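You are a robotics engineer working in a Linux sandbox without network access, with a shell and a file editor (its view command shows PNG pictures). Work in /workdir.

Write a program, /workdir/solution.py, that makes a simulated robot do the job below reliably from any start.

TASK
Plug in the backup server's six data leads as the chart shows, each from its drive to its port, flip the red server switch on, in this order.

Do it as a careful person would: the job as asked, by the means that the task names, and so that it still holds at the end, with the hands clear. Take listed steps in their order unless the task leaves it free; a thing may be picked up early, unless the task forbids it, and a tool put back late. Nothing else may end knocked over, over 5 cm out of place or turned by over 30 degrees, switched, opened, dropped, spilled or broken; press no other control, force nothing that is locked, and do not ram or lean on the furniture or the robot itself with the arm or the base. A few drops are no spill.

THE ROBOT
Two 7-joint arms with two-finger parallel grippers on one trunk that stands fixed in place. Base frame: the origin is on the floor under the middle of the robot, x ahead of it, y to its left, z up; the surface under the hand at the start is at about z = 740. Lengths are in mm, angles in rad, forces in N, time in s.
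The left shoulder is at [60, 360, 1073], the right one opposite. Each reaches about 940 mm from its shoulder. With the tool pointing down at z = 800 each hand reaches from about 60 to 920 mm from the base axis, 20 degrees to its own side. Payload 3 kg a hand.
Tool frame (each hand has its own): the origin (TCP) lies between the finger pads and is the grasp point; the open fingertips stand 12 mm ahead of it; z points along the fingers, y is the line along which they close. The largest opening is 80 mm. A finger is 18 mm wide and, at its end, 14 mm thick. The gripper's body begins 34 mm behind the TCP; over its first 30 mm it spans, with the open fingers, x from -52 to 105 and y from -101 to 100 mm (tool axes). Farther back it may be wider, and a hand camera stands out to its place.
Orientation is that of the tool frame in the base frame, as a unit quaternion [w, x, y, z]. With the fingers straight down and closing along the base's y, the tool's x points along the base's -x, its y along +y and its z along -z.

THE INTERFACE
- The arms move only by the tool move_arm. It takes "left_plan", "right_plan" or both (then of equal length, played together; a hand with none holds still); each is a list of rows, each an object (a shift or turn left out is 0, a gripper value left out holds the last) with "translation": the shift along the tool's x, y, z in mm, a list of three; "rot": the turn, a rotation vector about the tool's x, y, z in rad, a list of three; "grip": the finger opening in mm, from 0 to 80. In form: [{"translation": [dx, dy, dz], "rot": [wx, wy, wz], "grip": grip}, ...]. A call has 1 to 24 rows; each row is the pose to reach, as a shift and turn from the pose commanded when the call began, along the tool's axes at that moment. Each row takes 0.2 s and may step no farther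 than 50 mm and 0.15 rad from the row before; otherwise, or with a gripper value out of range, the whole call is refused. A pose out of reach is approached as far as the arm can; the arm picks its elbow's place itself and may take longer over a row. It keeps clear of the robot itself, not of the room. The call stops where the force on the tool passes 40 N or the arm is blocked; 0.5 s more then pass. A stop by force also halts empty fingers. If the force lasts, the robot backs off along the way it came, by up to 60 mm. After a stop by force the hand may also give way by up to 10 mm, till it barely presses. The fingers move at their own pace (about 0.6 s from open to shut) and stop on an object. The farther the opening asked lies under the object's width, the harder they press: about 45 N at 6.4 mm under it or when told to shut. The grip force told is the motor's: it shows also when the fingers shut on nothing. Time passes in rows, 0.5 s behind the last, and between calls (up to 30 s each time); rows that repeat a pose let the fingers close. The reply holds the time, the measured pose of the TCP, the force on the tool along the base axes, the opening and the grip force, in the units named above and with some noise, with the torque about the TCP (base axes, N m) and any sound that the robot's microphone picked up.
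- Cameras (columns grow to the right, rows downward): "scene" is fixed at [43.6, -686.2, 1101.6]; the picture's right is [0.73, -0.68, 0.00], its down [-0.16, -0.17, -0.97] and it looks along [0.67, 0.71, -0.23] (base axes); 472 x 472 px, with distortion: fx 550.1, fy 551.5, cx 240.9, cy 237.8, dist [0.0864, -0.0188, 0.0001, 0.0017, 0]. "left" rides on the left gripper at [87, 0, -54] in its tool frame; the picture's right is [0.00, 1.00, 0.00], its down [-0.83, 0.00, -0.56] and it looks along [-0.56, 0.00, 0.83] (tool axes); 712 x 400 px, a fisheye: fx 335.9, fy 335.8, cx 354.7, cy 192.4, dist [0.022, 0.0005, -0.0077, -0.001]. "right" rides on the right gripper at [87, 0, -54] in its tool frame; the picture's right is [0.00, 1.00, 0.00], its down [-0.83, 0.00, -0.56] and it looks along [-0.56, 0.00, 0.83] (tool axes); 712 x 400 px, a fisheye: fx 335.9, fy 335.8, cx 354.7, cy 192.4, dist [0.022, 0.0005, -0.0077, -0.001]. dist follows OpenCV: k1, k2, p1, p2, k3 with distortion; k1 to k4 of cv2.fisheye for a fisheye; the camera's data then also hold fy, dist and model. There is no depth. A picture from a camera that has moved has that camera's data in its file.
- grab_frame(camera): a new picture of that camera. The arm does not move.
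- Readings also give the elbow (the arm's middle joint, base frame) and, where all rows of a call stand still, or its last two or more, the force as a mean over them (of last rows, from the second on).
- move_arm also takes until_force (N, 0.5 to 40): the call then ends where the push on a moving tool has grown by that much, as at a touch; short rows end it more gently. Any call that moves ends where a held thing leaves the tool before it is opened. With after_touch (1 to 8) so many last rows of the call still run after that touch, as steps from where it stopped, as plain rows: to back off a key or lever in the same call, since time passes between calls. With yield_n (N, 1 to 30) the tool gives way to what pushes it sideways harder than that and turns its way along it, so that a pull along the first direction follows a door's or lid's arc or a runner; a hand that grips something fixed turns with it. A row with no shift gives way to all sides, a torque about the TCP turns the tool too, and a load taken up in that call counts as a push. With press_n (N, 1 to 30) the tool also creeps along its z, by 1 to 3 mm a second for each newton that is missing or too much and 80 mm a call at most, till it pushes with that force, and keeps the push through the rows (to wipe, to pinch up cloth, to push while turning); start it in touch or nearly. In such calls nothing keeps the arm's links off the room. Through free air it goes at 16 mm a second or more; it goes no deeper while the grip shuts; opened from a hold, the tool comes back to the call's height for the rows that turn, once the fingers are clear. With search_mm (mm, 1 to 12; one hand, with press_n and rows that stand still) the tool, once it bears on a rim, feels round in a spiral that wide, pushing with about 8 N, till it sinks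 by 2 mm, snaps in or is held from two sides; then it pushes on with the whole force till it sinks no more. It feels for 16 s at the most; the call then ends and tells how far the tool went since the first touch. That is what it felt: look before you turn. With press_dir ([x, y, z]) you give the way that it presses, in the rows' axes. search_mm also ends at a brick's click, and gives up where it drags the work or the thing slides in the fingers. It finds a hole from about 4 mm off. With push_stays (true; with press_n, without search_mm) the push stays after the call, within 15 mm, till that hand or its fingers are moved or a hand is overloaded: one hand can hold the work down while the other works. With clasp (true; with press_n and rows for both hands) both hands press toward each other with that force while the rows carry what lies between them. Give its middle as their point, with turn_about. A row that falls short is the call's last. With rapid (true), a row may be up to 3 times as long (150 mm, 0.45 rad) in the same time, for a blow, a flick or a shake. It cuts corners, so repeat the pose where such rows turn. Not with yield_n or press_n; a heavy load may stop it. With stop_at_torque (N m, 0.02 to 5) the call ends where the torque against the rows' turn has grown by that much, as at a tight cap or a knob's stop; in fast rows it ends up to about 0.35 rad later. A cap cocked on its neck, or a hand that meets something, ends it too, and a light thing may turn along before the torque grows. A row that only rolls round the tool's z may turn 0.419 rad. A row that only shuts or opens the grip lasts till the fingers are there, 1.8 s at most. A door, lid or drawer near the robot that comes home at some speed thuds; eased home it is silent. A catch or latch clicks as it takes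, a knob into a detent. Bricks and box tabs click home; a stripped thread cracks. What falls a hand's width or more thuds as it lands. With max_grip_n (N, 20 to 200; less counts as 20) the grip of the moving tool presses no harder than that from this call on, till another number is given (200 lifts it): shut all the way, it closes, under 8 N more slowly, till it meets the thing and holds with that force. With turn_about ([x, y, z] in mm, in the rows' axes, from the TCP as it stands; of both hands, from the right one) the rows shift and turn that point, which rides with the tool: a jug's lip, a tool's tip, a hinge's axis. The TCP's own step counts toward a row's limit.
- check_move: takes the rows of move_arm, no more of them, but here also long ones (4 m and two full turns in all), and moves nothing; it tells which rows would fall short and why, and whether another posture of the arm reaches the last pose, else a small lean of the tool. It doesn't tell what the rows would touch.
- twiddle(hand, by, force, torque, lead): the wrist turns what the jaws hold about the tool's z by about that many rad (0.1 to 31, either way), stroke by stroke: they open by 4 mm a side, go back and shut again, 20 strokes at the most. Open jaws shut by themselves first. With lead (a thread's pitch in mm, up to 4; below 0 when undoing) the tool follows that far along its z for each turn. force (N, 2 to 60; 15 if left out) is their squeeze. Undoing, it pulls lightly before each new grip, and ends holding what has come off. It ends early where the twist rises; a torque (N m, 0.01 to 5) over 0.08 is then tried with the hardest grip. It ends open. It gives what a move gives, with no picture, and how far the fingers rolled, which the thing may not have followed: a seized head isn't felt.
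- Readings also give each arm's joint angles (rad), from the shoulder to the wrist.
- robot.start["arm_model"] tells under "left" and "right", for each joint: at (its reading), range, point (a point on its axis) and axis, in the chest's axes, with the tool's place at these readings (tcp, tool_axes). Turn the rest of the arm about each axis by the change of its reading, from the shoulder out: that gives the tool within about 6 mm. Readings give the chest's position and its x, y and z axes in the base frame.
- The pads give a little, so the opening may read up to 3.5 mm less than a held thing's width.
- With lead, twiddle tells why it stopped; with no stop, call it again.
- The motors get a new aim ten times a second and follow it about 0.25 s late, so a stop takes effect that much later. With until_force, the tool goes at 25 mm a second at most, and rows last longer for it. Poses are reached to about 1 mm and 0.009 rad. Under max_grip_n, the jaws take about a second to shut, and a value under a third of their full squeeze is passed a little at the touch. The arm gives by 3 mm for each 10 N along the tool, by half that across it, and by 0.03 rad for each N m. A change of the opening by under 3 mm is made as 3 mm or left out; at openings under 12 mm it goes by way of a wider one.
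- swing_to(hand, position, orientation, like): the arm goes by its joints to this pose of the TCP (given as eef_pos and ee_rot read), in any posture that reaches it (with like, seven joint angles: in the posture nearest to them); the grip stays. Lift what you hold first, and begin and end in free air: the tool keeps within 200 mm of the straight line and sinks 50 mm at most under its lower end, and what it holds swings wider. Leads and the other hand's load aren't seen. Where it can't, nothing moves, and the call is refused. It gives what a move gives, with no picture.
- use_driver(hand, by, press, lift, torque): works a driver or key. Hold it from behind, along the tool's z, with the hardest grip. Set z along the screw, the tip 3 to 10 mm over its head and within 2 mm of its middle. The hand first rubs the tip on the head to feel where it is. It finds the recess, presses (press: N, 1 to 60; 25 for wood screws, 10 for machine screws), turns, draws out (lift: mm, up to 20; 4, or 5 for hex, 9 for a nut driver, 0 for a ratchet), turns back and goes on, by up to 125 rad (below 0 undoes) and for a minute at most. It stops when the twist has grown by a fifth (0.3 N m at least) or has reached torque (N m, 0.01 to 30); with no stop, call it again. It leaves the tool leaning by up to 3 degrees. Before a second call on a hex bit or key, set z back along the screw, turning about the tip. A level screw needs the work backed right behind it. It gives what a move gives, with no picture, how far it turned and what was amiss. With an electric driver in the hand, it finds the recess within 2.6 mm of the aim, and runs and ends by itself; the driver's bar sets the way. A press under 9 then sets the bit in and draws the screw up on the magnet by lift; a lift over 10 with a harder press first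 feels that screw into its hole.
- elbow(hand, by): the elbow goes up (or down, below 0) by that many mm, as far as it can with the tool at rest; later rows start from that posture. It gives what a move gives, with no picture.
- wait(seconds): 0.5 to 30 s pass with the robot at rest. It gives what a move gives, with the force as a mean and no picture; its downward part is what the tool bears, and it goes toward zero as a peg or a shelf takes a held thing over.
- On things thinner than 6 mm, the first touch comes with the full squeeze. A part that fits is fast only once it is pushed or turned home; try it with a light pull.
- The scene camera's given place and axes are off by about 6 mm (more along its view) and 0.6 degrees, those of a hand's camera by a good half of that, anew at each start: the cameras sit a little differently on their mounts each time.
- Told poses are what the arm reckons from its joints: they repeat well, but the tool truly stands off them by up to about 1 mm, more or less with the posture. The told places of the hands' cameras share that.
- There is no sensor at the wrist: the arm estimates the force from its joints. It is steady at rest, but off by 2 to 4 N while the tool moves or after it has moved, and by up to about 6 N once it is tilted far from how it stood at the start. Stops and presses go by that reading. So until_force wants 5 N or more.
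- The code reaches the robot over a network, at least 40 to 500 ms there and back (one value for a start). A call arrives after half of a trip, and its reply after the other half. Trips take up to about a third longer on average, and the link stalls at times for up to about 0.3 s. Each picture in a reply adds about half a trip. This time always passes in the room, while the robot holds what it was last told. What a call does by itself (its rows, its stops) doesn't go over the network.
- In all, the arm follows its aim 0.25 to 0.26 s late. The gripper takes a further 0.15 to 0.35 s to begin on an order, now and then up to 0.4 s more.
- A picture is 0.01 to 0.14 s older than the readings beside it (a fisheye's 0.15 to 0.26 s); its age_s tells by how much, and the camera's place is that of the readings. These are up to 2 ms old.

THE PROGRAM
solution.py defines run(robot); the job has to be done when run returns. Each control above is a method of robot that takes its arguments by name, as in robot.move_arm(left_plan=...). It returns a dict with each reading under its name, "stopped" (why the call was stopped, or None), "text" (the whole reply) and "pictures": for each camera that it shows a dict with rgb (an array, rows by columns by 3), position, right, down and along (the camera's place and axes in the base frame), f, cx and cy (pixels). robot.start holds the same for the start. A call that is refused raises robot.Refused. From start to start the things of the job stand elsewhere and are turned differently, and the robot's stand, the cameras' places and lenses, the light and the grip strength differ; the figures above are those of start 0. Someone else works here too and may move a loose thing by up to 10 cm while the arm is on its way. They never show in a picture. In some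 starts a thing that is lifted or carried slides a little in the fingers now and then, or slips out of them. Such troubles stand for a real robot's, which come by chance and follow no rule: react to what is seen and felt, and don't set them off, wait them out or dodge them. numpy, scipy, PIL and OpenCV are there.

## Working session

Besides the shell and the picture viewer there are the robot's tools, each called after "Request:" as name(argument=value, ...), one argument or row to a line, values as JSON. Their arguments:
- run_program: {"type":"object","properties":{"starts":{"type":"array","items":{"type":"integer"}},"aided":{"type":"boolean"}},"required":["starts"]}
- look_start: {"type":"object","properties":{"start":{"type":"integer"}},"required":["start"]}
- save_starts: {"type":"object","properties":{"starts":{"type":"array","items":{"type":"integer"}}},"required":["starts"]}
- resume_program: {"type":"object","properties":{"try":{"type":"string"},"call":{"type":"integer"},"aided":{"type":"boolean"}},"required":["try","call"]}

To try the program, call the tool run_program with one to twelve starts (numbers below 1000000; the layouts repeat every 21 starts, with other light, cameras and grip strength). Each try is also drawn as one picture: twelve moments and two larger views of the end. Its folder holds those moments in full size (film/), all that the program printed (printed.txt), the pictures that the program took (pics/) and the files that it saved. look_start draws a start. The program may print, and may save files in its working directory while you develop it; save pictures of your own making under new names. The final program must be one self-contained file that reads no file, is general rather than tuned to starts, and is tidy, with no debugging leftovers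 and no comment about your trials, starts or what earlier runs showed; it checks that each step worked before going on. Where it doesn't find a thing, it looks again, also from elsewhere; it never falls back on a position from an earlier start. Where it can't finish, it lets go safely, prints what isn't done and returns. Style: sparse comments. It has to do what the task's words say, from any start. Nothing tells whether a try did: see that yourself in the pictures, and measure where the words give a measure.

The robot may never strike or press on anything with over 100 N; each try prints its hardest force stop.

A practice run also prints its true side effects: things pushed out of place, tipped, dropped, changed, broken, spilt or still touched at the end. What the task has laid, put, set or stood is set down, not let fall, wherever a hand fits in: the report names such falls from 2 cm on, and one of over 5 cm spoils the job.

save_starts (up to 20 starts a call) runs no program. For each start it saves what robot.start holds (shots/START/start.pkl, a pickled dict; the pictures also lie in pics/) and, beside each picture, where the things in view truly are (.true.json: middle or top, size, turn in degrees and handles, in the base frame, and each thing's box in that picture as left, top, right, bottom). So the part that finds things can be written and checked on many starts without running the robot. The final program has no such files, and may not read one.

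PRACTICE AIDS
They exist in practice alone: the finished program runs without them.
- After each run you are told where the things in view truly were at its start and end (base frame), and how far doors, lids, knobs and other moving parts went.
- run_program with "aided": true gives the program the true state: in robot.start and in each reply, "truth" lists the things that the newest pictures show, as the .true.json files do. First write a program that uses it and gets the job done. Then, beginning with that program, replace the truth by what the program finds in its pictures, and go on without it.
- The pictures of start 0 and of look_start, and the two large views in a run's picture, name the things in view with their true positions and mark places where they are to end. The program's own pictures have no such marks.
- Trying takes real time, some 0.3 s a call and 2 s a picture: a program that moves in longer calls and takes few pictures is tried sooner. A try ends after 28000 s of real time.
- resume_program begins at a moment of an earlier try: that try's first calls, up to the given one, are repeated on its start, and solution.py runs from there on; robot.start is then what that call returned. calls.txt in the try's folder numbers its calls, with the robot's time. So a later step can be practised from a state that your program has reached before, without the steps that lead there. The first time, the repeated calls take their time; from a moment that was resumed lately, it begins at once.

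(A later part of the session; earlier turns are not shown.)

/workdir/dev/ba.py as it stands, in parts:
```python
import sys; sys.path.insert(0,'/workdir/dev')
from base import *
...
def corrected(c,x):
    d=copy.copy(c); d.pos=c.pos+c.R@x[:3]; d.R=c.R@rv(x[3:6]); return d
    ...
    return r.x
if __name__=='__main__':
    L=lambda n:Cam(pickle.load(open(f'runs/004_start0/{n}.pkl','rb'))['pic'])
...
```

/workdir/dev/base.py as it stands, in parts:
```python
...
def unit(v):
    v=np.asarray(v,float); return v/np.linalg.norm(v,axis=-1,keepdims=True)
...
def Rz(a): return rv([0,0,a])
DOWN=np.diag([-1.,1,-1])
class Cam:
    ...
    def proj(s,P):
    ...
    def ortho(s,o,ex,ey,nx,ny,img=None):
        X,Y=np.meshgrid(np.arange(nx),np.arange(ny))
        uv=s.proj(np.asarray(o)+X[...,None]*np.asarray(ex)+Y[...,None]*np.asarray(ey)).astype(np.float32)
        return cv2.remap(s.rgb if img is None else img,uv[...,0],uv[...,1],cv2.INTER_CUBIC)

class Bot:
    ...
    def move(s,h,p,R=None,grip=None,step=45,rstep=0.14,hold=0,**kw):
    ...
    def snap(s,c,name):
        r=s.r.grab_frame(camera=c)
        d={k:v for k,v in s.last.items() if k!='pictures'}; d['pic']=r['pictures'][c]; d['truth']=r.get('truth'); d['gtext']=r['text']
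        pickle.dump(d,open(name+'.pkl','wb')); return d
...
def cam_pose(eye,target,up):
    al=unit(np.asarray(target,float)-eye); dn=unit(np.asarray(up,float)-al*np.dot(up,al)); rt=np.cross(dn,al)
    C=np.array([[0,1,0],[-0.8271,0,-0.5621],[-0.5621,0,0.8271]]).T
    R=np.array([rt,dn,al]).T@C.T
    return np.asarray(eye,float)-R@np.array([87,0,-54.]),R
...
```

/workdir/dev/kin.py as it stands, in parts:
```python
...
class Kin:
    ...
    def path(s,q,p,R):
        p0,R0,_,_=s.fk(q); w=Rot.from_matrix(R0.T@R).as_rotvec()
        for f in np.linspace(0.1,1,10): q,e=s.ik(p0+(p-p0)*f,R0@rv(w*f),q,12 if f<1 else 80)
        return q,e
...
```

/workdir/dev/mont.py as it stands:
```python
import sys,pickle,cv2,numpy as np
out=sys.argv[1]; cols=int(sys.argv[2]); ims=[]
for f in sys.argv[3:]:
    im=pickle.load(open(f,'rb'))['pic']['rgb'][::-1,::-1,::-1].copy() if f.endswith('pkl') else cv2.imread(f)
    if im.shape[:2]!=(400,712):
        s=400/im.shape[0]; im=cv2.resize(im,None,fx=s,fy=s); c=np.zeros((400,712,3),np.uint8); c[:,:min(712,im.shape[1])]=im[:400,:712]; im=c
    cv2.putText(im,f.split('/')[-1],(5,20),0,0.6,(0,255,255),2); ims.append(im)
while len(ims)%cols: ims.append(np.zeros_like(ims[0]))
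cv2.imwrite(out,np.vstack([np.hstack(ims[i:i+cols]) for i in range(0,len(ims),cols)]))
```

```bash
cd /workdir; cat > dev/chartpos.py <<'E'
import sys; sys.path.insert(0,'/workdir/dev')
from base import *
S=np.load('dev/servers.npy')
# plane sweep for the purple and blue bars
for i in range(20):
    st=pickle.load(open(f'shots/{i}/start.pkl','rb')); cams=[Cam(p) for p in st['pictures'].values()]
    o=np.r_[S[i][:2],0]; Rs=Rz(np.radians(S[i][2]))
    g=np.stack(np.meshgrid(np.arange(170,480,3),np.arange(-300,300,4),np.arange(790,1000,3),indexing='ij'),-1).reshape(-1,3)
    P=o+g@Rs.T; out=[]
    for lo,hi in ((125,150),):
        sc=np.zeros(len(P))
        for c in cams:
            hsv=cv2.cvtColor(c.rgb,cv2.COLOR_RGB2HSV); m=((hsv[...,0]>lo)&(hsv[...,0]<hi)&(hsv[...,1]>90)&(hsv[...,2]>40)).astype(np.uint8)
            m=cv2.morphologyEx(m,cv2.MORPH_CLOSE,np.ones((7,7)))
            uv=np.round(c.proj(P)).astype(int); ok=(uv[:,0]>=0)&(uv[:,1]>=0)&(uv[:,0]<m.shape[1])&(uv[:,1]<m.shape[0])
            sc[ok]+=m[uv[ok,1],uv[ok,0]]
        k=sc==sc.max(); print(i,S[i],sc.max(),k.sum(),np.percentile(g[k],[5,50,95],axis=0).T.round().tolist())
E
python3 dev/chartpos.py
python3 - <<'E'
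import sys; sys.path.insert(0,'/workdir/dev')
from ba import *
x=np.load('/workdir/dev/x0.npy')
def grid(im,x0,y0,sx,sy,st=20):
    im=np.ascontiguousarray(im)
    for x in range(-400,1200,st):
        px=int((x-x0)/sx)
        if 0<=px<im.shape[1]: cv2.line(im,(px,0),(px,im.shape[0]),(0,155,155),1); cv2.putText(im,str(x),(px+2,12),0,0.4,(255,255,0),1)
    for y in range(-400,1200,st):
        py=int((y-y0)/sy)
        if 0<=py<im.shape[0]: cv2.line(im,(0,py),(im.shape[1],py),(0,155,155),1); cv2.putText(im,str(y),(2,py-2),0,0.4,(255,255,0),1)
    return im
c=corrected(Cam(pickle.load(open('/workdir/runs/004_start0/side.pkl','rb'))['pic']),x)
out=[]
for v in(-145,-110):
    im=c.ortho([638-120,38+v,880],[0.25,0,0],[0,0,-0.25],1400,600); im=(255*(im/255.)**0.5).astype(np.uint8)
    out.append(grid(im,-120,880,.25,-.25))
cv2.imwrite('/workdir/v/a.png',np.vstack(out)[:,:,::-1])
E
```

```text
0 [638  38   0] 3.0 2193 [[260.0, 296.0, 347.0], [188.0, 240.0, 268.0], [802.0, 826.0, 847.0]]
1 [622  22   6] 3.0 3994 [[224.0, 251.0, 281.0], [-76.0, 60.0, 116.0], [799.0, 835.0, 868.0]]
2 [614 -72   0] 3.0 68 [[257.0, 269.0, 281.0], [-40.0, -22.0, -12.0], [832.0, 841.0, 850.0]]
3 [620 -88  -2] 3.0 575 [[206.0, 236.0, 266.0], [-100.0, -64.0, 96.0], [838.0, 856.0, 877.0]]
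4 [584 -88 -12] 3.0 4405 [[305.0, 341.0, 377.0], [-160.0, -100.0, -28.0], [802.0, 844.0, 874.0]]
5 [618 -64  -2] 3.0 1935 [[242.0, 266.0, 296.0], [-132.0, -44.0, 24.0], [799.0, 826.0, 853.0]]
6 [ 568 -102    6] 3.0 3002 [[233.0, 275.0, 326.0], [-200.0, -172.0, -120.0], [799.0, 835.0, 865.0]]
7 [616 -54   2] 3.0 1229 [[287.0, 317.0, 344.0], [-180.0, -12.0, 12.0], [805.0, 832.0, 859.0]]
8 [488  62   4] 3.0 2713 [[278.0, 302.0, 329.0], [-232.0, -136.0, -48.0], [835.0, 856.0, 874.0]]
9 [658 -84 -14] 3.0 1460 [[239.0, 269.0, 296.0], [-20.0, 4.0, 184.0], [823.0, 847.0, 868.0]]
10 [620 -92   4] 3.0 1510 [[173.0, 227.0, 272.0], [-116.0, -88.0, 12.0], [815.0, 850.0, 892.0]]
11 [512  -8  -4] 3.0 4576 [[242.0, 266.0, 299.0], [68.0, 148.0, 264.0], [811.0, 847.0, 883.0]]
12 [558 -54  -4] 3.0 5942 [[176.0, 224.0, 272.0], [16.0, 100.0, 180.0], [796.0, 844.0, 889.0]]
13 [668 -72  -2] 3.0 5457 [[179.0, 233.0, 290.0], [-116.0, -52.0, 32.0], [799.0, 847.0, 895.0]]
14 [ 670 -108   10] 3.0 737 [[218.0, 272.0, 314.0], [-136.0, 16.0, 40.0], [805.0, 838.0, 862.0]]
15 [ 598 -120   -2] 3.0 2781 [[242.0, 263.0, 287.0], [-120.0, -72.0, 76.0], [805.0, 829.0, 859.0]]
16 [556 -78   4] 3.0 1210 [[236.0, 281.0, 323.0], [12.0, 140.0, 172.0], [829.0, 859.0, 898.0]]
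17 [618 -58   6] 3.0 5691 [[176.0, 227.0, 293.0], [-144.0, -100.0, -12.0], [811.0, 856.0, 894.0]]
18 [578 -66   2] 3.0 2281 [[251.0, 284.0, 311.0], [-128.0, -44.0, 60.0], [838.0, 856.0, 880.0]]
19 [628 -68  -6] 3.0 1641 [[275.0, 311.0, 350.0], [44.0, 68.0, 92.0], [832.0, 859.0, 883.0]]
```

View /workdir/v/a.png

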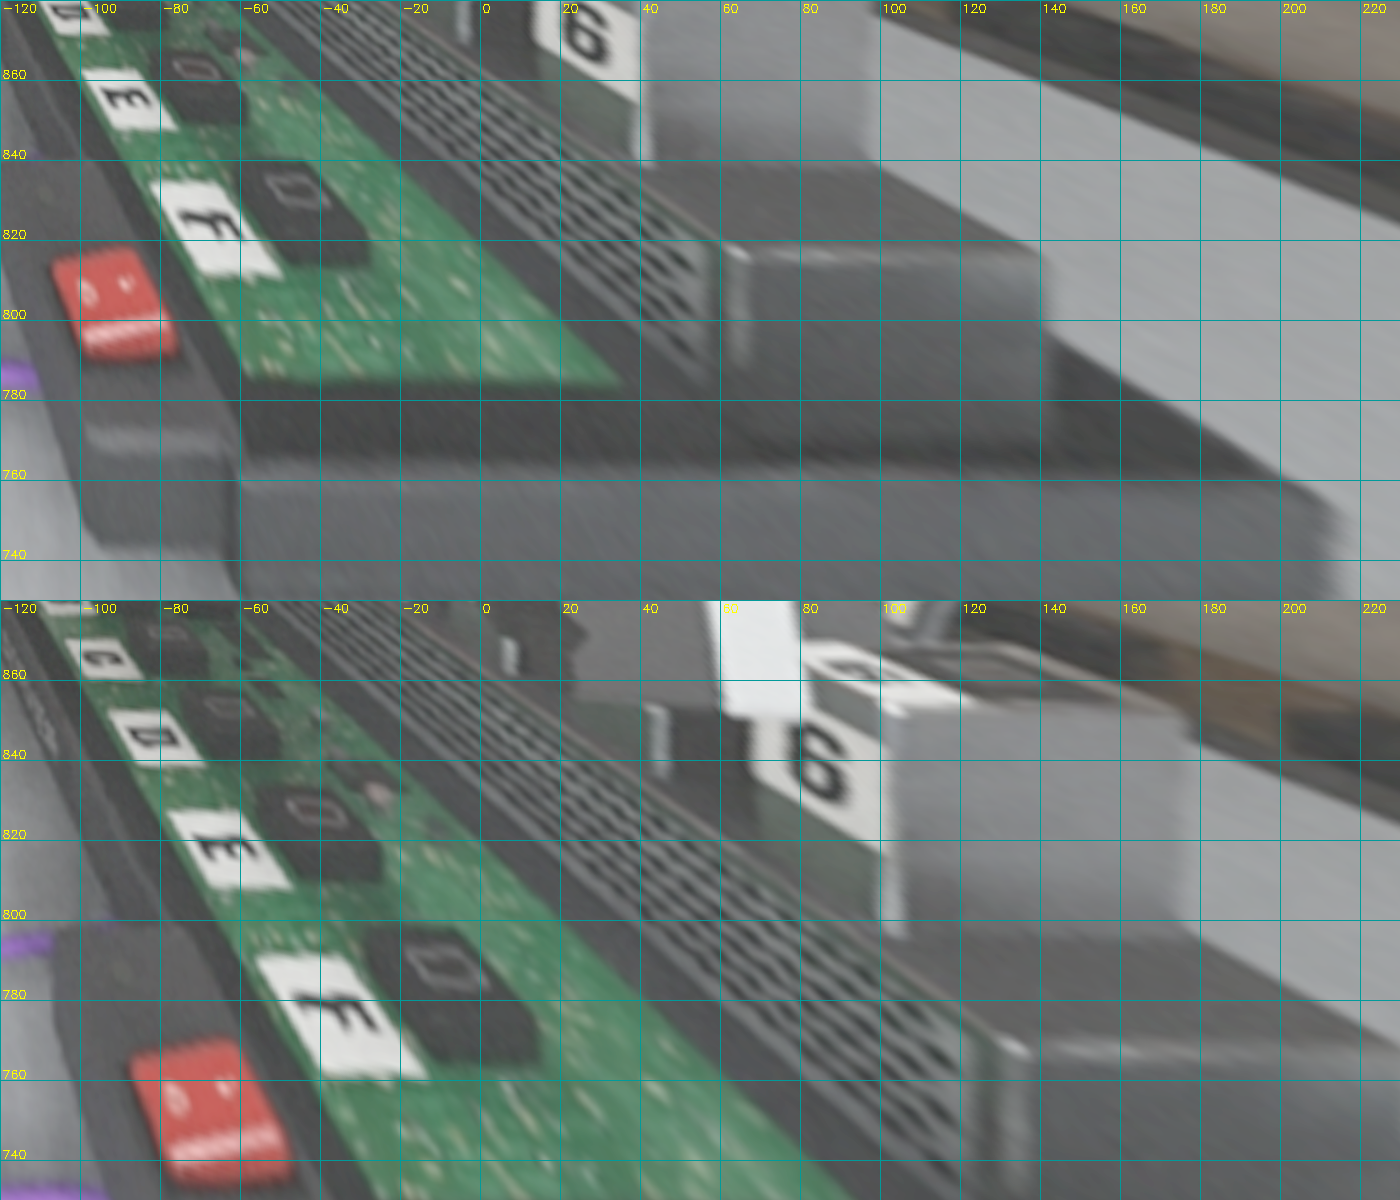

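```bash
cd /workdir; cat > dev/ex4.py <<'E'
def run(robot):
    b=Bot(robot)
    o=np.array([618,-58,0.]); Rs=Rz(np.radians(6))
    W=lambda p:o+Rs@np.array(p,float)
    b.move('left',[400,420,1100])
    views=[([-150,-60,1050],[250,-60,950]),([-100,-250,1050],[250,-80,950]),([-100,100,1050],[250,-60,950]),([-20,-60,1000],[120,-60,850]),
           ([30,-40,1010],[110,-40,850]),([20,50,1000],[110,50,850]),([-80,0,930],[10,0,770]),([-70,-90,890],[-10,-90,770]),([-70,70,890],[-10,70,770]),
           ([-200,0,900],[50,0,790]),([-160,-110,870],[-80,-115,780]),([-90,-260,900],[-60,-110,780]),([60,-290,950],[100,-110,810]),([130,-260,1000],[140,-60,850])]
    for i,(e,t) in enumerate(views):
        p,R=cam_pose(W(e),W(t),[0,0,1])
        q=b.cmd['right'][0]; b.move('right',[q[0]-20,q[1],max(q[2],p[2],950)])
        b.move('right',[p[0]-20,p[1],max(q[2],p[2],950)],R)
        b.move('right',p,R,hold=2); d=b.snap('right',f'r{i}'); print(i,p.round(),d['right_eef_pos'])
    b.move('right',b.cmd['right'][0]+[-50,0,60]); b.move('right',[400,-420,1100],DOWN)
    for i,(e,t) in enumerate([([-150,60,1050],[250,-30,950]),([-20,60,1000],[120,50,850]),([-80,20,930],[10,20,770]),([60,290,950],[100,110,810]),([-90,260,900],[-20,110,780])]):
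        p,R=cam_pose(W(e),W(t),[0,0,1])
        q=b.cmd['left'][0]; b.move('left',[q[0]-20,q[1],max(q[2],p[2],950)])
        b.move('left',[p[0]-20,p[1],max(q[2],p[2],950)],R)
        b.move('left',p,R,hold=2); d=b.snap('left',f'l{i}'); print(i,p.round(),d['left_eef_pos'])
    r=robot.check_move(left_plan=[{'translation':[0,0,-100]},{'translation':[-900,0,-100]}]); print(r)
E
cat dev/base.py dev/ex4.py > solution.py
```

```text
(no output)
```

Request:
run_program(
  starts=[17],
)

```text
start 17: the program ran to its end; ended at 92 s after 80 calls; force stops 0; side effects: none; picture: runs/007_start17/film.png
truly, at the start (base frame, mm): red data lead middle [651.0, 130.0, 744.0]; red plug middle [574.0, 208.0, 746.0], turned -124.0 degrees; red plug middle [548.0, 168.0, 746.0], turned -123.0 degrees; yellow data lead middle [708.0, -391.0, 743.0]; yellow plug middle [609.0, -345.0, 746.0], turned -102.0 degrees; yellow plug middle [599.0, -392.0, 746.0], turned -102.0 degrees; green data lead middle [707.0, 401.0, 743.0]; green plug middle [606.0, 442.0, 746.0], turned -99.0 degrees; green plug middle [598.0, 395.0, 746.0], turned -99.0 degrees; blue data lead middle [719.0, -524.0, 743.0]; blue plug middle [622.0, -474.0, 746.0], turned -105.0 degrees; blue plug middle [610.0, -520.0, 746.0], turned -105.0 degrees; white data lead middle [589.0, 208.0, 743.0]; white plug middle [502.0, 274.0, 746.0], turned -115.0 degrees; white plug middle [482.0, 230.0, 746.0], turned -115.0 degrees; purple data lead middle [531.0, -152.0, 743.0]
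truly, at the end (base frame, mm): red data lead middle [651.0, 130.0, 744.0]; red plug middle [574.0, 208.0, 746.0], turned -124.0 degrees; red plug middle [548.0, 168.0, 746.0], turned -123.0 degrees; yellow data lead middle [708.0, -391.0, 743.0]; yellow plug middle [609.0, -345.0, 746.0], turned -102.0 degrees; yellow plug middle [599.0, -392.0, 746.0], turned -102.0 degrees; green data lead middle [707.0, 401.0, 743.0]; green plug middle [606.0, 442.0, 746.0], turned -99.0 degrees; green plug middle [598.0, 395.0, 746.0], turned -99.0 degrees; blue data lead middle [719.0, -524.0, 743.0]; blue plug middle [622.0, -474.0, 746.0], turned -105.0 degrees; blue plug middle [610.0, -520.0, 746.0], turned -105.0 degrees; white data lead middle [589.0, 208.0, 743.0]; white plug middle [502.0, 274.0, 746.0], turned -115.0 degrees; white plug middle [482.0, 230.0, 746.0], turned -115.0 degrees; purple data lead middle [531.0, -152.0, 743.0]
0 [ 575. -123. 1068.] [575.3, -122.7, 1067.3]
1 [ 630. -264. 1067.] [630.1, -263.6, 1066.6]
2 [ 6.040e+02 -1.000e+00  1.067e+03] [604.5, -1.5, 1066.5]
3 [ 698. -110.  960.] [697.8, -109.7, 959.8]
4 [731. -86. 945.] [730.2, -86.5, 944.8]
5 [716.   3. 941.] [715.6, 2.5, 941.8]
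6 [620. -58. 869.] [620.3, -57.7, 869.4]
7 [ 636. -147.  825.] [636.1, -146.9, 825.4]
8 [620.  13. 825.] [619.6, 12.6, 825.6]
9 [521. -68. 900.] [520.6, -68.5, 900.6]
10 [ 564. -180.  828.] [563.5, -180.1, 827.7]
11 [ 565. -227.  875.] [564.7, -227.5, 874.9]
12 [ 719. -241.  927.] [719.2, -241.4, 926.7]
13 [ 769. -203.  977.] [768.4, -204.2, 977.1]
0 [ 563.  -26. 1068.] [562.5, -25.7, 1067.9]
1 [686.   3. 960.] [686.2, 2.9, 959.4]
2 [618. -38. 869.] [617.8, -37.8, 868.4]
3 [679. 142. 927.] [678.6, 142.3, 925.5]
4 [553. 105. 879.] [553.1, 104.7, 879.0]
{'stopped': None, 'text': 'left hand would fall short: row 2 (row 2: the arm is stretched; short by 527.0 mm and 0.0 rad; no clear posture reaches the last pose from here)', 'left hand would fall short': 'row 2 (row 2: the arm is stretched; short by 527.0 mm and 0.0 rad; no clear posture reaches the last pose from here)', 'pictures': {}}
```

```bash
cd /workdir/runs/007_start17; python3 ../../dev/mont.py ../../v/a.png 2 r0.pkl r3.pkl r4.pkl r6.pkl r9.pkl r10.pkl r12.pkl r13.pkl
```

```text
(no output)
```

View /workdir/v/a.png

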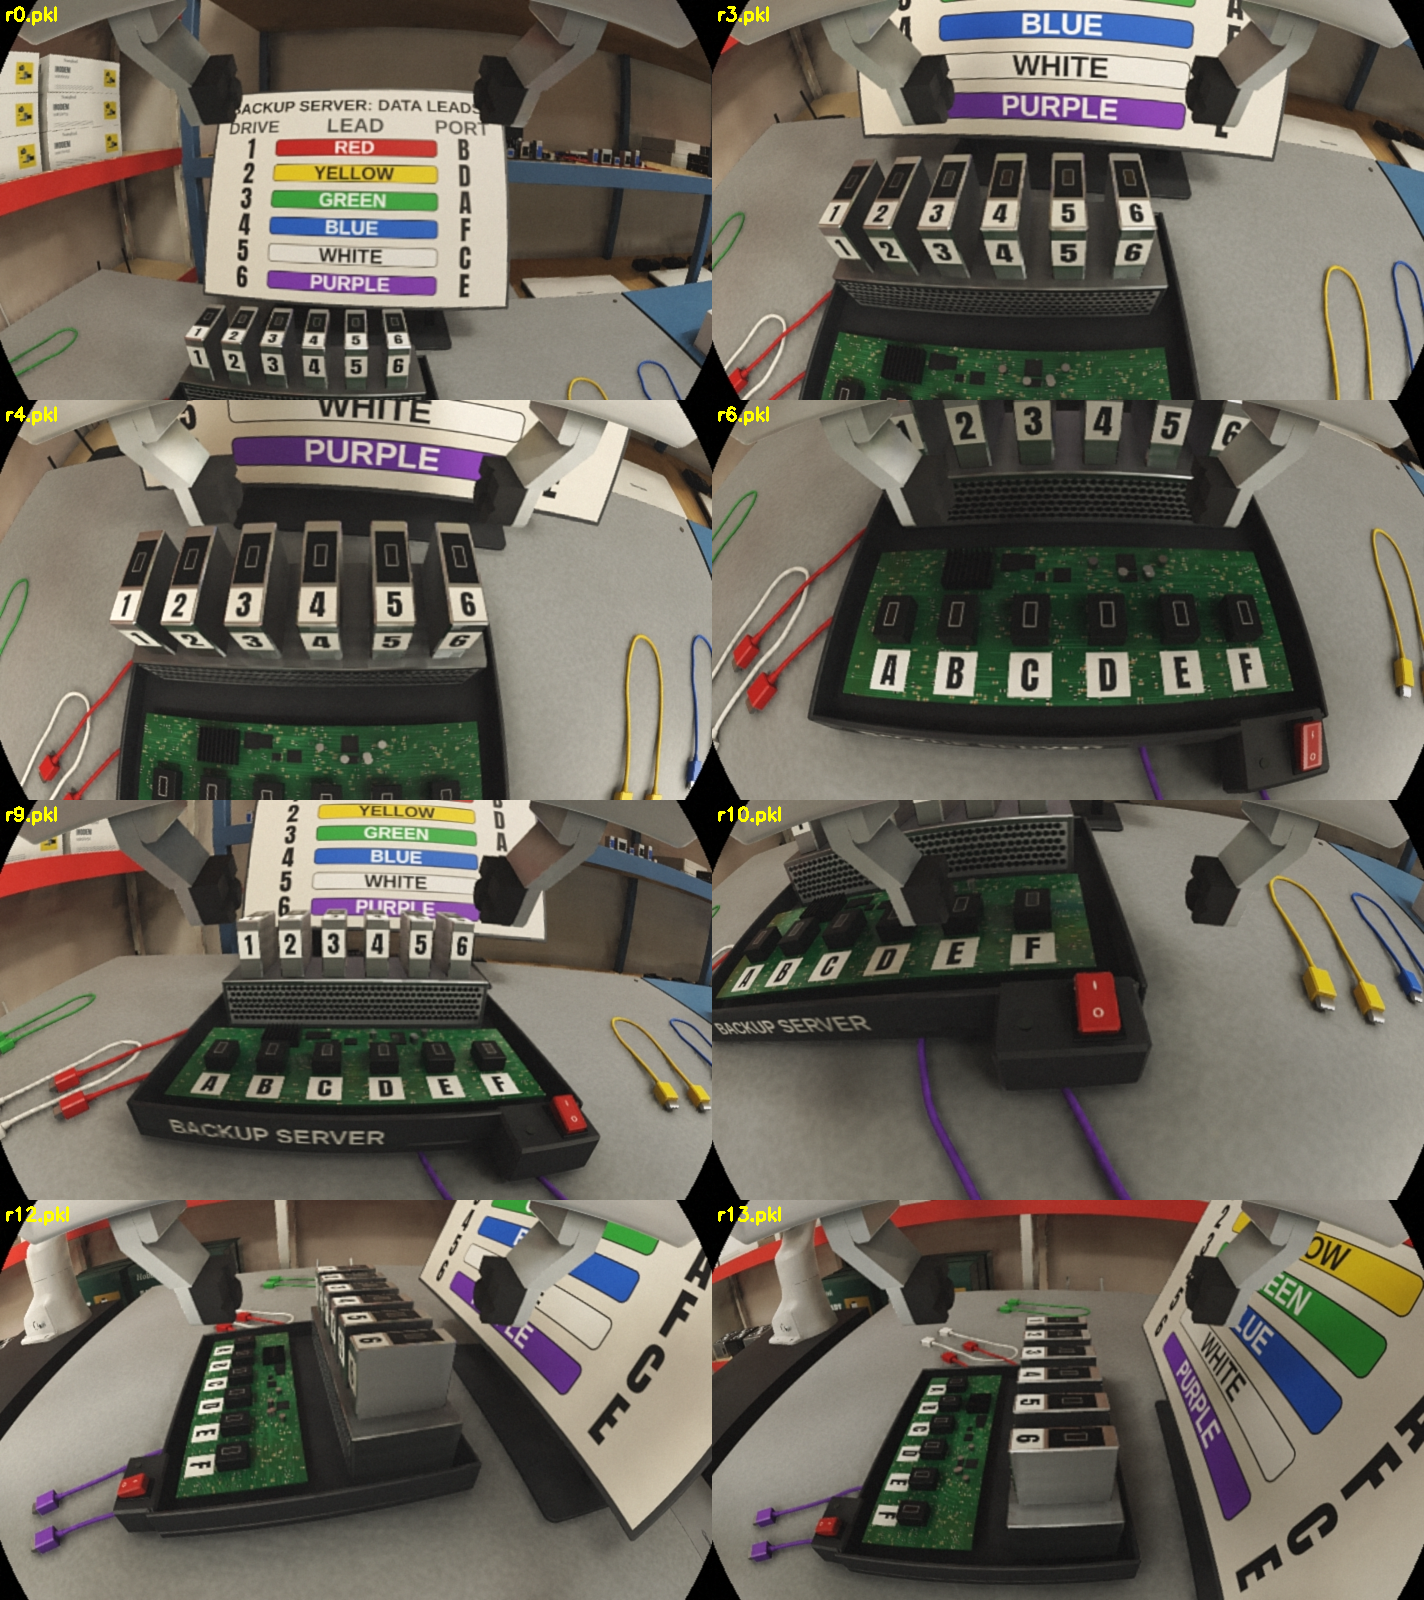

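```bash
cd /workdir; cat > dev/fitmodel.py <<'E'
import sys; sys.path.insert(0,'/workdir/dev')
from ba import *
from scipy.ndimage import map_coordinates, gaussian_filter
np.set_printoptions(precision=2,suppress=True,linewidth=150)
def rect(c,e1,e2,n=4):
    # points, inward directions
    c,e1,e2=map(lambda v:np.array(v,float),(c,e1,e2)); t=np.linspace(-.7,.7,n)[:,None]
    P=np.vstack([c+e1+t*e2,c-e1+t*e2,c+e2+t*e1,c-e2+t*e1])
    I=np.repeat(unit([-e1,e1,-e2,e2]),n,0); T=np.repeat(unit([e2,e2,e1,e1]),n,0)
    return P,I,T,unit(np.cross(e1,e2))
names='zl ul lu lv zp ru rv zd ud du dv us uf zf fz fv zs pu0 pu1 pv'.split()
m0=np.array([769,-30,12,11,780,7.3,3.3,856,105,11,10,138,93,835,13,10,856,-46,54,130.])
def model(m):
    d=dict(zip(names,m)); out=[]
    for k in range(6):
        v=100-40*k
        out+=[(rect([d['ul'],v,d['zl']],[d['lu'],0,0],[0,d['lv'],0]),0),(rect([0,v,d['zp']],[d['ru'],0,0],[0,d['rv'],0]),1),
              (rect([d['ud'],v,d['zd']],[d['du'],0,0],[0,d['dv'],0]),0),(rect([d['us'],v,d['zs']],[d['ru'],0,0],[0,d['rv'],0]),1),
              (rect([d['uf'],v,d['zf']],[0,0,d['fz']],[0,d['fv'],0]),0)]
    return [np.vstack([o[0][i] for o in out]) for i in range(3)]+[np.repeat([o[0][3] for o in out],16,0),np.repeat([o[1] for o in out],16)]
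def go(run,ids,pose):
    D=[pickle.load(open(f'{run}/{n}.pkl','rb')) for n in ids]; C=[Cam(d['pic']) for d in D]; H=[int(n[0]=='l') for n in ids]
    G=[gaussian_filter(np.sqrt(c.rgb.min(2).astype(float)),0.6) for c in C]
    n=len(C); x=np.r_[pose,m0,np.zeros(12),np.zeros(6*n)]; nm=len(m0)
    def cam(x,i): return corrected(corrected(C[i],x[3+nm+6*H[i]:9+nm+6*H[i]]),x[15+nm+6*i:21+nm+6*i])
    def world(x):
        P,I,T,N,K=model(x[3:3+nm]); R=Rz(x[2]); return P@R.T+[x[0],x[1],0],I@R.T,T@R.T,N@R.T,K
    x0=x.copy(); sig=np.r_[20,20,.1,np.full(nm,4.),[3,3,3,.006,.006,.006]*2,[.5,.5,.5,.002,.002,.002]*n]
    for rad in (9,7,5,4,3,2.5,2,2):
        P,I,T,N,K=world(x); obs=[]
        for i in range(n):
            c=cam(x,i); uv=c.proj(P); t=unit(c.proj(P+T*.5)-uv); nn=np.c_[-t[:,1],t[:,0]]; sg=((c.proj(P+I*.5)-uv)*nn).sum(1); nn*=np.sign(sg)[:,None]
            s=np.arange(-rad-1.5,rad+1.51,.25); S=uv[:,None]+s[None,:,None]*nn[:,None]
            pr=np.mean([map_coordinates(G[i],[S[...,1]+k*t[:,1:2],S[...,0]+k*t[:,0:1]],order=1,mode='nearest') for k in(-1,0,1)],0)
            e=pr[:,10:-2]-pr[:,2:-10]; r=2*pr[:,6:-6]-pr[:,12:]-pr[:,:-12]; resp=np.where(K[:,None]==0,e,r*1.5)
            j=resp.argmax(1); a=resp.max(1); face=(unit(c.pos-P)*N).sum(1)
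            ok=(a>1.5)&(j>0)&(j<resp.shape[1]-1)&(face>.3)&(uv>5).all(1)&(uv<[707,395]).all(1)
            if rad>4: ok&=K==0
            obs.append((ok,uv[ok]+s[6:-6][j[ok]][:,None]*nn[ok],nn[ok]))
        def res(x):
            P=world(x)[0]
            return np.concatenate([((cam(x,i).proj(P[o])-u)*nn).sum(1)/.4 for i,(o,u,nn) in enumerate(obs)])
        r=res(x); 
        for it in range(3):
            J=np.array([(res(x+np.eye(len(x))[k]*sig[k]*.01)-r)/.01 for k in range(len(x))]).T if it==0 else J
            w=1/(1+(r/max(1,rad/2))**2)*0.2
            x=x-sig*np.linalg.solve(J.T@(J*w[:,None])+np.eye(len(x)),J.T@(w*r)+(x-x0)/sig); r=res(x)
        print(rad,len(r),np.median(abs(r))*.4)
    print(x[:3],dict(zip(names,x[3:3+nm].round(2).tolist()))); print(x[3+nm:15+nm].reshape(2,6)*[1,1,1,1e3,1e3,1e3]); print(x[15+nm:].reshape(-1,6)*[1,1,1,1e3,1e3,1e3])
    pickle.dump((x[:3],{n:cam(x,i) for i,n in enumerate(ids)}),open('dev/cams17.pkl','wb'))
if __name__=='__main__':
    go('runs/007_start17',[f'r{i}' for i in range(14)]+[f'l{i}' for i in range(5)],[618,-58,np.radians(6)])
E
time python3 dev/fitmodel.py
```

```text
9 2926 0.318926359949963
7 3061 0.28681110241685154
5 3055 0.2560474886204993
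4 4698 0.24747932118184546
3 4833 0.23916261497854632
2.5 4797 0.24634054829054286
2 4766 0.24667831156415396
2 4759 0.24751219786870196
[621.79 -56.99   0.1 ] {'zl': 767.73, 'ul': -28.99, 'lu': 12.32, 'lv': 11.3, 'zp': 779.65, 'ru': 6.89, 'rv': 3.11, 'zd': 856.74, 'ud': 107.43, 'du': 13.08, 'dv': 10.76, 'us': 137.94, 'uf': 94.52, 'zf': 834.42, 'fz': 13.32, 'fv': 10.36, 'zs': 858.0, 'pu0': -46.0, 'pu1': 54.0, 'pv': 130.0}
[[ 1.18  3.22 -2.42 -2.51 -6.51  2.11]
 [ 3.22  0.77  2.48 -0.27  3.17  0.98]]
[[-0.12  0.1   0.04 -0.64 -0.69  0.25]
 [-0.07  0.01  0.08 -0.54 -0.68 -0.76]
 [ 0.06  0.01  0.06  0.13 -0.46  0.53]
 [ 0.16  0.03 -0.06  0.39 -0.02  0.32]
 [ 0.13  0.06 -0.29 -0.    0.14  0.15]
 [-0.    0.14 -0.15 -0.32  0.36  0.16]
 [-0.26  0.11  0.31  0.21 -0.39  0.31]
 [ 0.01 -0.01 -0.05  0.16  0.43  0.11]
 [ 0.12  0.17 -0.16 -0.12  0.43 -0.04]
 [ 0.03 -0.13  0.36  0.06  0.21  0.29]
 [ 0.08 -0.06  0.14  0.54 -0.   -0.32]
 [ 0.19 -0.21 -0.24 -0.24  0.33 -0.97]
 [-0.12 -0.2  -0.04 -0.24 -0.22  0.9 ]
 [-0.18  0.07 -0.07  0.34 -0.17 -0.68]
 [ 0.09  0.15 -0.43  0.11 -0.11  0.12]
 [ 0.17 -0.21 -0.11  0.56  0.85  1.11]
 [ 0.34 -0.09  0.45  0.6   1.23  1.28]
 [-0.25  0.06  0.13 -0.33 -1.22 -1.7 ]
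 [-0.26  0.11  0.02 -0.97 -0.4  -0.71]]
real	0m4.908s
user	0m5.694s
sys	0m0.174s
```

```bash
cd /workdir; ls; ls dev runs; cat dev/base.py
```

```text
dev
pics
runs
shots
solution.py
start0
v
dev:
ba.py
base.py
cams17.pkl
chartpos.py
ex1.py
ex2.py
ex3.py
ex4.py
fitmodel.py
kin.py
mont.py
servers.npy
x0.npy

runs:
002_start1
003_start0
004_start0
005_start0
006_start0
007_start17
import numpy as np, cv2, pickle, os, time
from scipy.spatial.transform import Rotation as Rot

def unit(v):
    v=np.asarray(v,float); return v/np.linalg.norm(v,axis=-1,keepdims=True)
def quat_R(q): return Rot.from_quat([q[1],q[2],q[3],q[0]]).as_matrix()
def R_quat(R):
    q=Rot.from_matrix(R).as_quat(); return [float(q[3]),float(q[0]),float(q[1]),float(q[2])]
def rv(v): return Rot.from_rotvec(v).as_matrix()
def Rz(a): return rv([0,0,a])
DOWN=np.diag([-1.,1,-1])

class Cam:
    def __init__(s,p):
        s.rgb=p.get('rgb'); s.pos=np.array(p['position'],float)
        R=np.array([p['right'],p['down'],p['along']],float).T
        u,_,vt=np.linalg.svd(R); s.R=u@vt
        s.f=np.array([p['f'],p.get('fy',p['f'])]); s.c=np.array([p['cx'],p['cy']]); s.k=np.array(p['dist']); s.fish=p['model']=='fisheye'
    def proj(s,P):
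        P=np.asarray(P,float); q=(P-s.pos)@s.R
        if s.fish:
            r=np.hypot(q[...,0],q[...,1])+1e-12; t=np.arctan2(r,q[...,2]); t2=t*t; k=s.k
            d=t*(1+t2*(k[0]+t2*(k[1]+t2*(k[2]+t2*k[3]))))
            return q[...,:2]*(d/r)[...,None]*s.f+s.c
        x=q[...,0]/q[...,2]; y=q[...,1]/q[...,2]; r2=x*x+y*y; k=s.k
        g=1+r2*(k[0]+r2*(k[1]+r2*k[4]))
        return np.stack([x*g+2*k[2]*x*y+k[3]*(r2+2*x*x), y*g+k[2]*(r2+2*y*y)+2*k[3]*x*y],-1)*s.f+s.c
    def ray(s,uv):
        m=(np.asarray(uv,float)-s.c)/s.f; d=np.hypot(m[...,0],m[...,1])+1e-12; t=d.copy(); k=s.k
        if s.fish:
            for _ in range(12):
                t2=t*t; t=d/(1+t2*(k[0]+t2*(k[1]+t2*(k[2]+t2*k[3]))))
            v=np.concatenate([m*(np.sin(t)/d)[...,None],np.cos(t)[...,None]],-1)
        else:
            for _ in range(12):
                t2=t*t; t=d/(1+t2*(k[0]+t2*(k[1]+t2*k[4])))
            v=unit(np.concatenate([m*(t/d)[...,None],np.ones_like(t)[...,None]],-1))
        return v@s.R.T
    def onz(s,uv,z):
        d=s.ray(uv); return s.pos+d*((z-s.pos[2])/d[...,2])[...,None]
    def ortho(s,o,ex,ey,nx,ny,img=None):
        X,Y=np.meshgrid(np.arange(nx),np.arange(ny))
        uv=s.proj(np.asarray(o)+X[...,None]*np.asarray(ex)+Y[...,None]*np.asarray(ey)).astype(np.float32)
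        return cv2.remap(s.rgb if img is None else img,uv[...,0],uv[...,1],cv2.INTER_CUBIC)

class Bot:
    def __init__(s,robot):
        s.r=robot; s.last=robot.start; s.cmd={}; s.n=0
        for h in('left','right'): s.cmd[h]=s.pose(h)
    def pose(s,h): return np.array(s.last[h+'_eef_pos'],float),quat_R(s.last[h+'_ee_rot'])
    def move(s,h,p,R=None,grip=None,step=45,rstep=0.14,hold=0,**kw):
        p=np.array(p,float)
        if R is None: R=s.cmd[h][1]
        while True:
            p0,R0=s.cmd[h]
            d=R0.T@(p-p0); w=Rot.from_matrix(R0.T@R).as_rotvec()
            n=max(1,int(np.ceil(np.linalg.norm(d)/step)),int(np.ceil(np.linalg.norm(w)/rstep)))
            m=min(n,24-hold)
            rows=[{'translation':(d*(i+1)/n).tolist(),'rot':(w*(i+1)/n).tolist()} for i in range(m)]
            rows+= [dict(rows[-1]) for _ in range(hold)]
            if grip is not None:
                for r in rows: r['grip']=grip
            s.last=s.r.move_arm(**{h+'_plan':rows},**kw)
            s.cmd[h]=(p0+R0@d*m/n,R0@rv(w*m/n))
            if 'out of reach' in s.last['text'] or 'short by' in s.last['text']:
                print('SHORT',[l for l in s.last['text'].split('\n') if 'short' in l]); s.cmd[h]=s.pose(h); break
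            if s.last['stopped']:
                print('STOP',s.last['stopped']); s.cmd[h]=s.pose(h); break
            if m==n: break
        return s.last
    def snap(s,c,name):
        r=s.r.grab_frame(camera=c)
        d={k:v for k,v in s.last.items() if k!='pictures'}; d['pic']=r['pictures'][c]; d['truth']=r.get('truth'); d['gtext']=r['text']
        pickle.dump(d,open(name+'.pkl','wb')); return d
def look_pose(target,dist,R):
    along=R@unit([-0.5621,0,0.8271]); return np.asarray(target)-along*dist-R@np.array([87,0,-54.])

def frame(z,x):
    z=unit(z); x=unit(np.asarray(x,float)-z*np.dot(x,z)); return np.array([x,np.cross(z,x),z]).T
def cam_pose(eye,target,up):
    al=unit(np.asarray(target,float)-eye); dn=unit(np.asarray(up,float)-al*np.dot(up,al)); rt=np.cross(dn,al)
    C=np.array([[0,1,0],[-0.8271,0,-0.5621],[-0.5621,0,0.8271]]).T
    R=np.array([rt,dn,al]).T@C.T
    return np.asarray(eye,float)-R@np.array([87,0,-54.]),R
def thing(truth,name,near):
    c=[t for t in truth if t['name']==name]
    return min(c,key=lambda t:np.linalg.norm(np.array(t['centre'][:2])-near[:2]))
```

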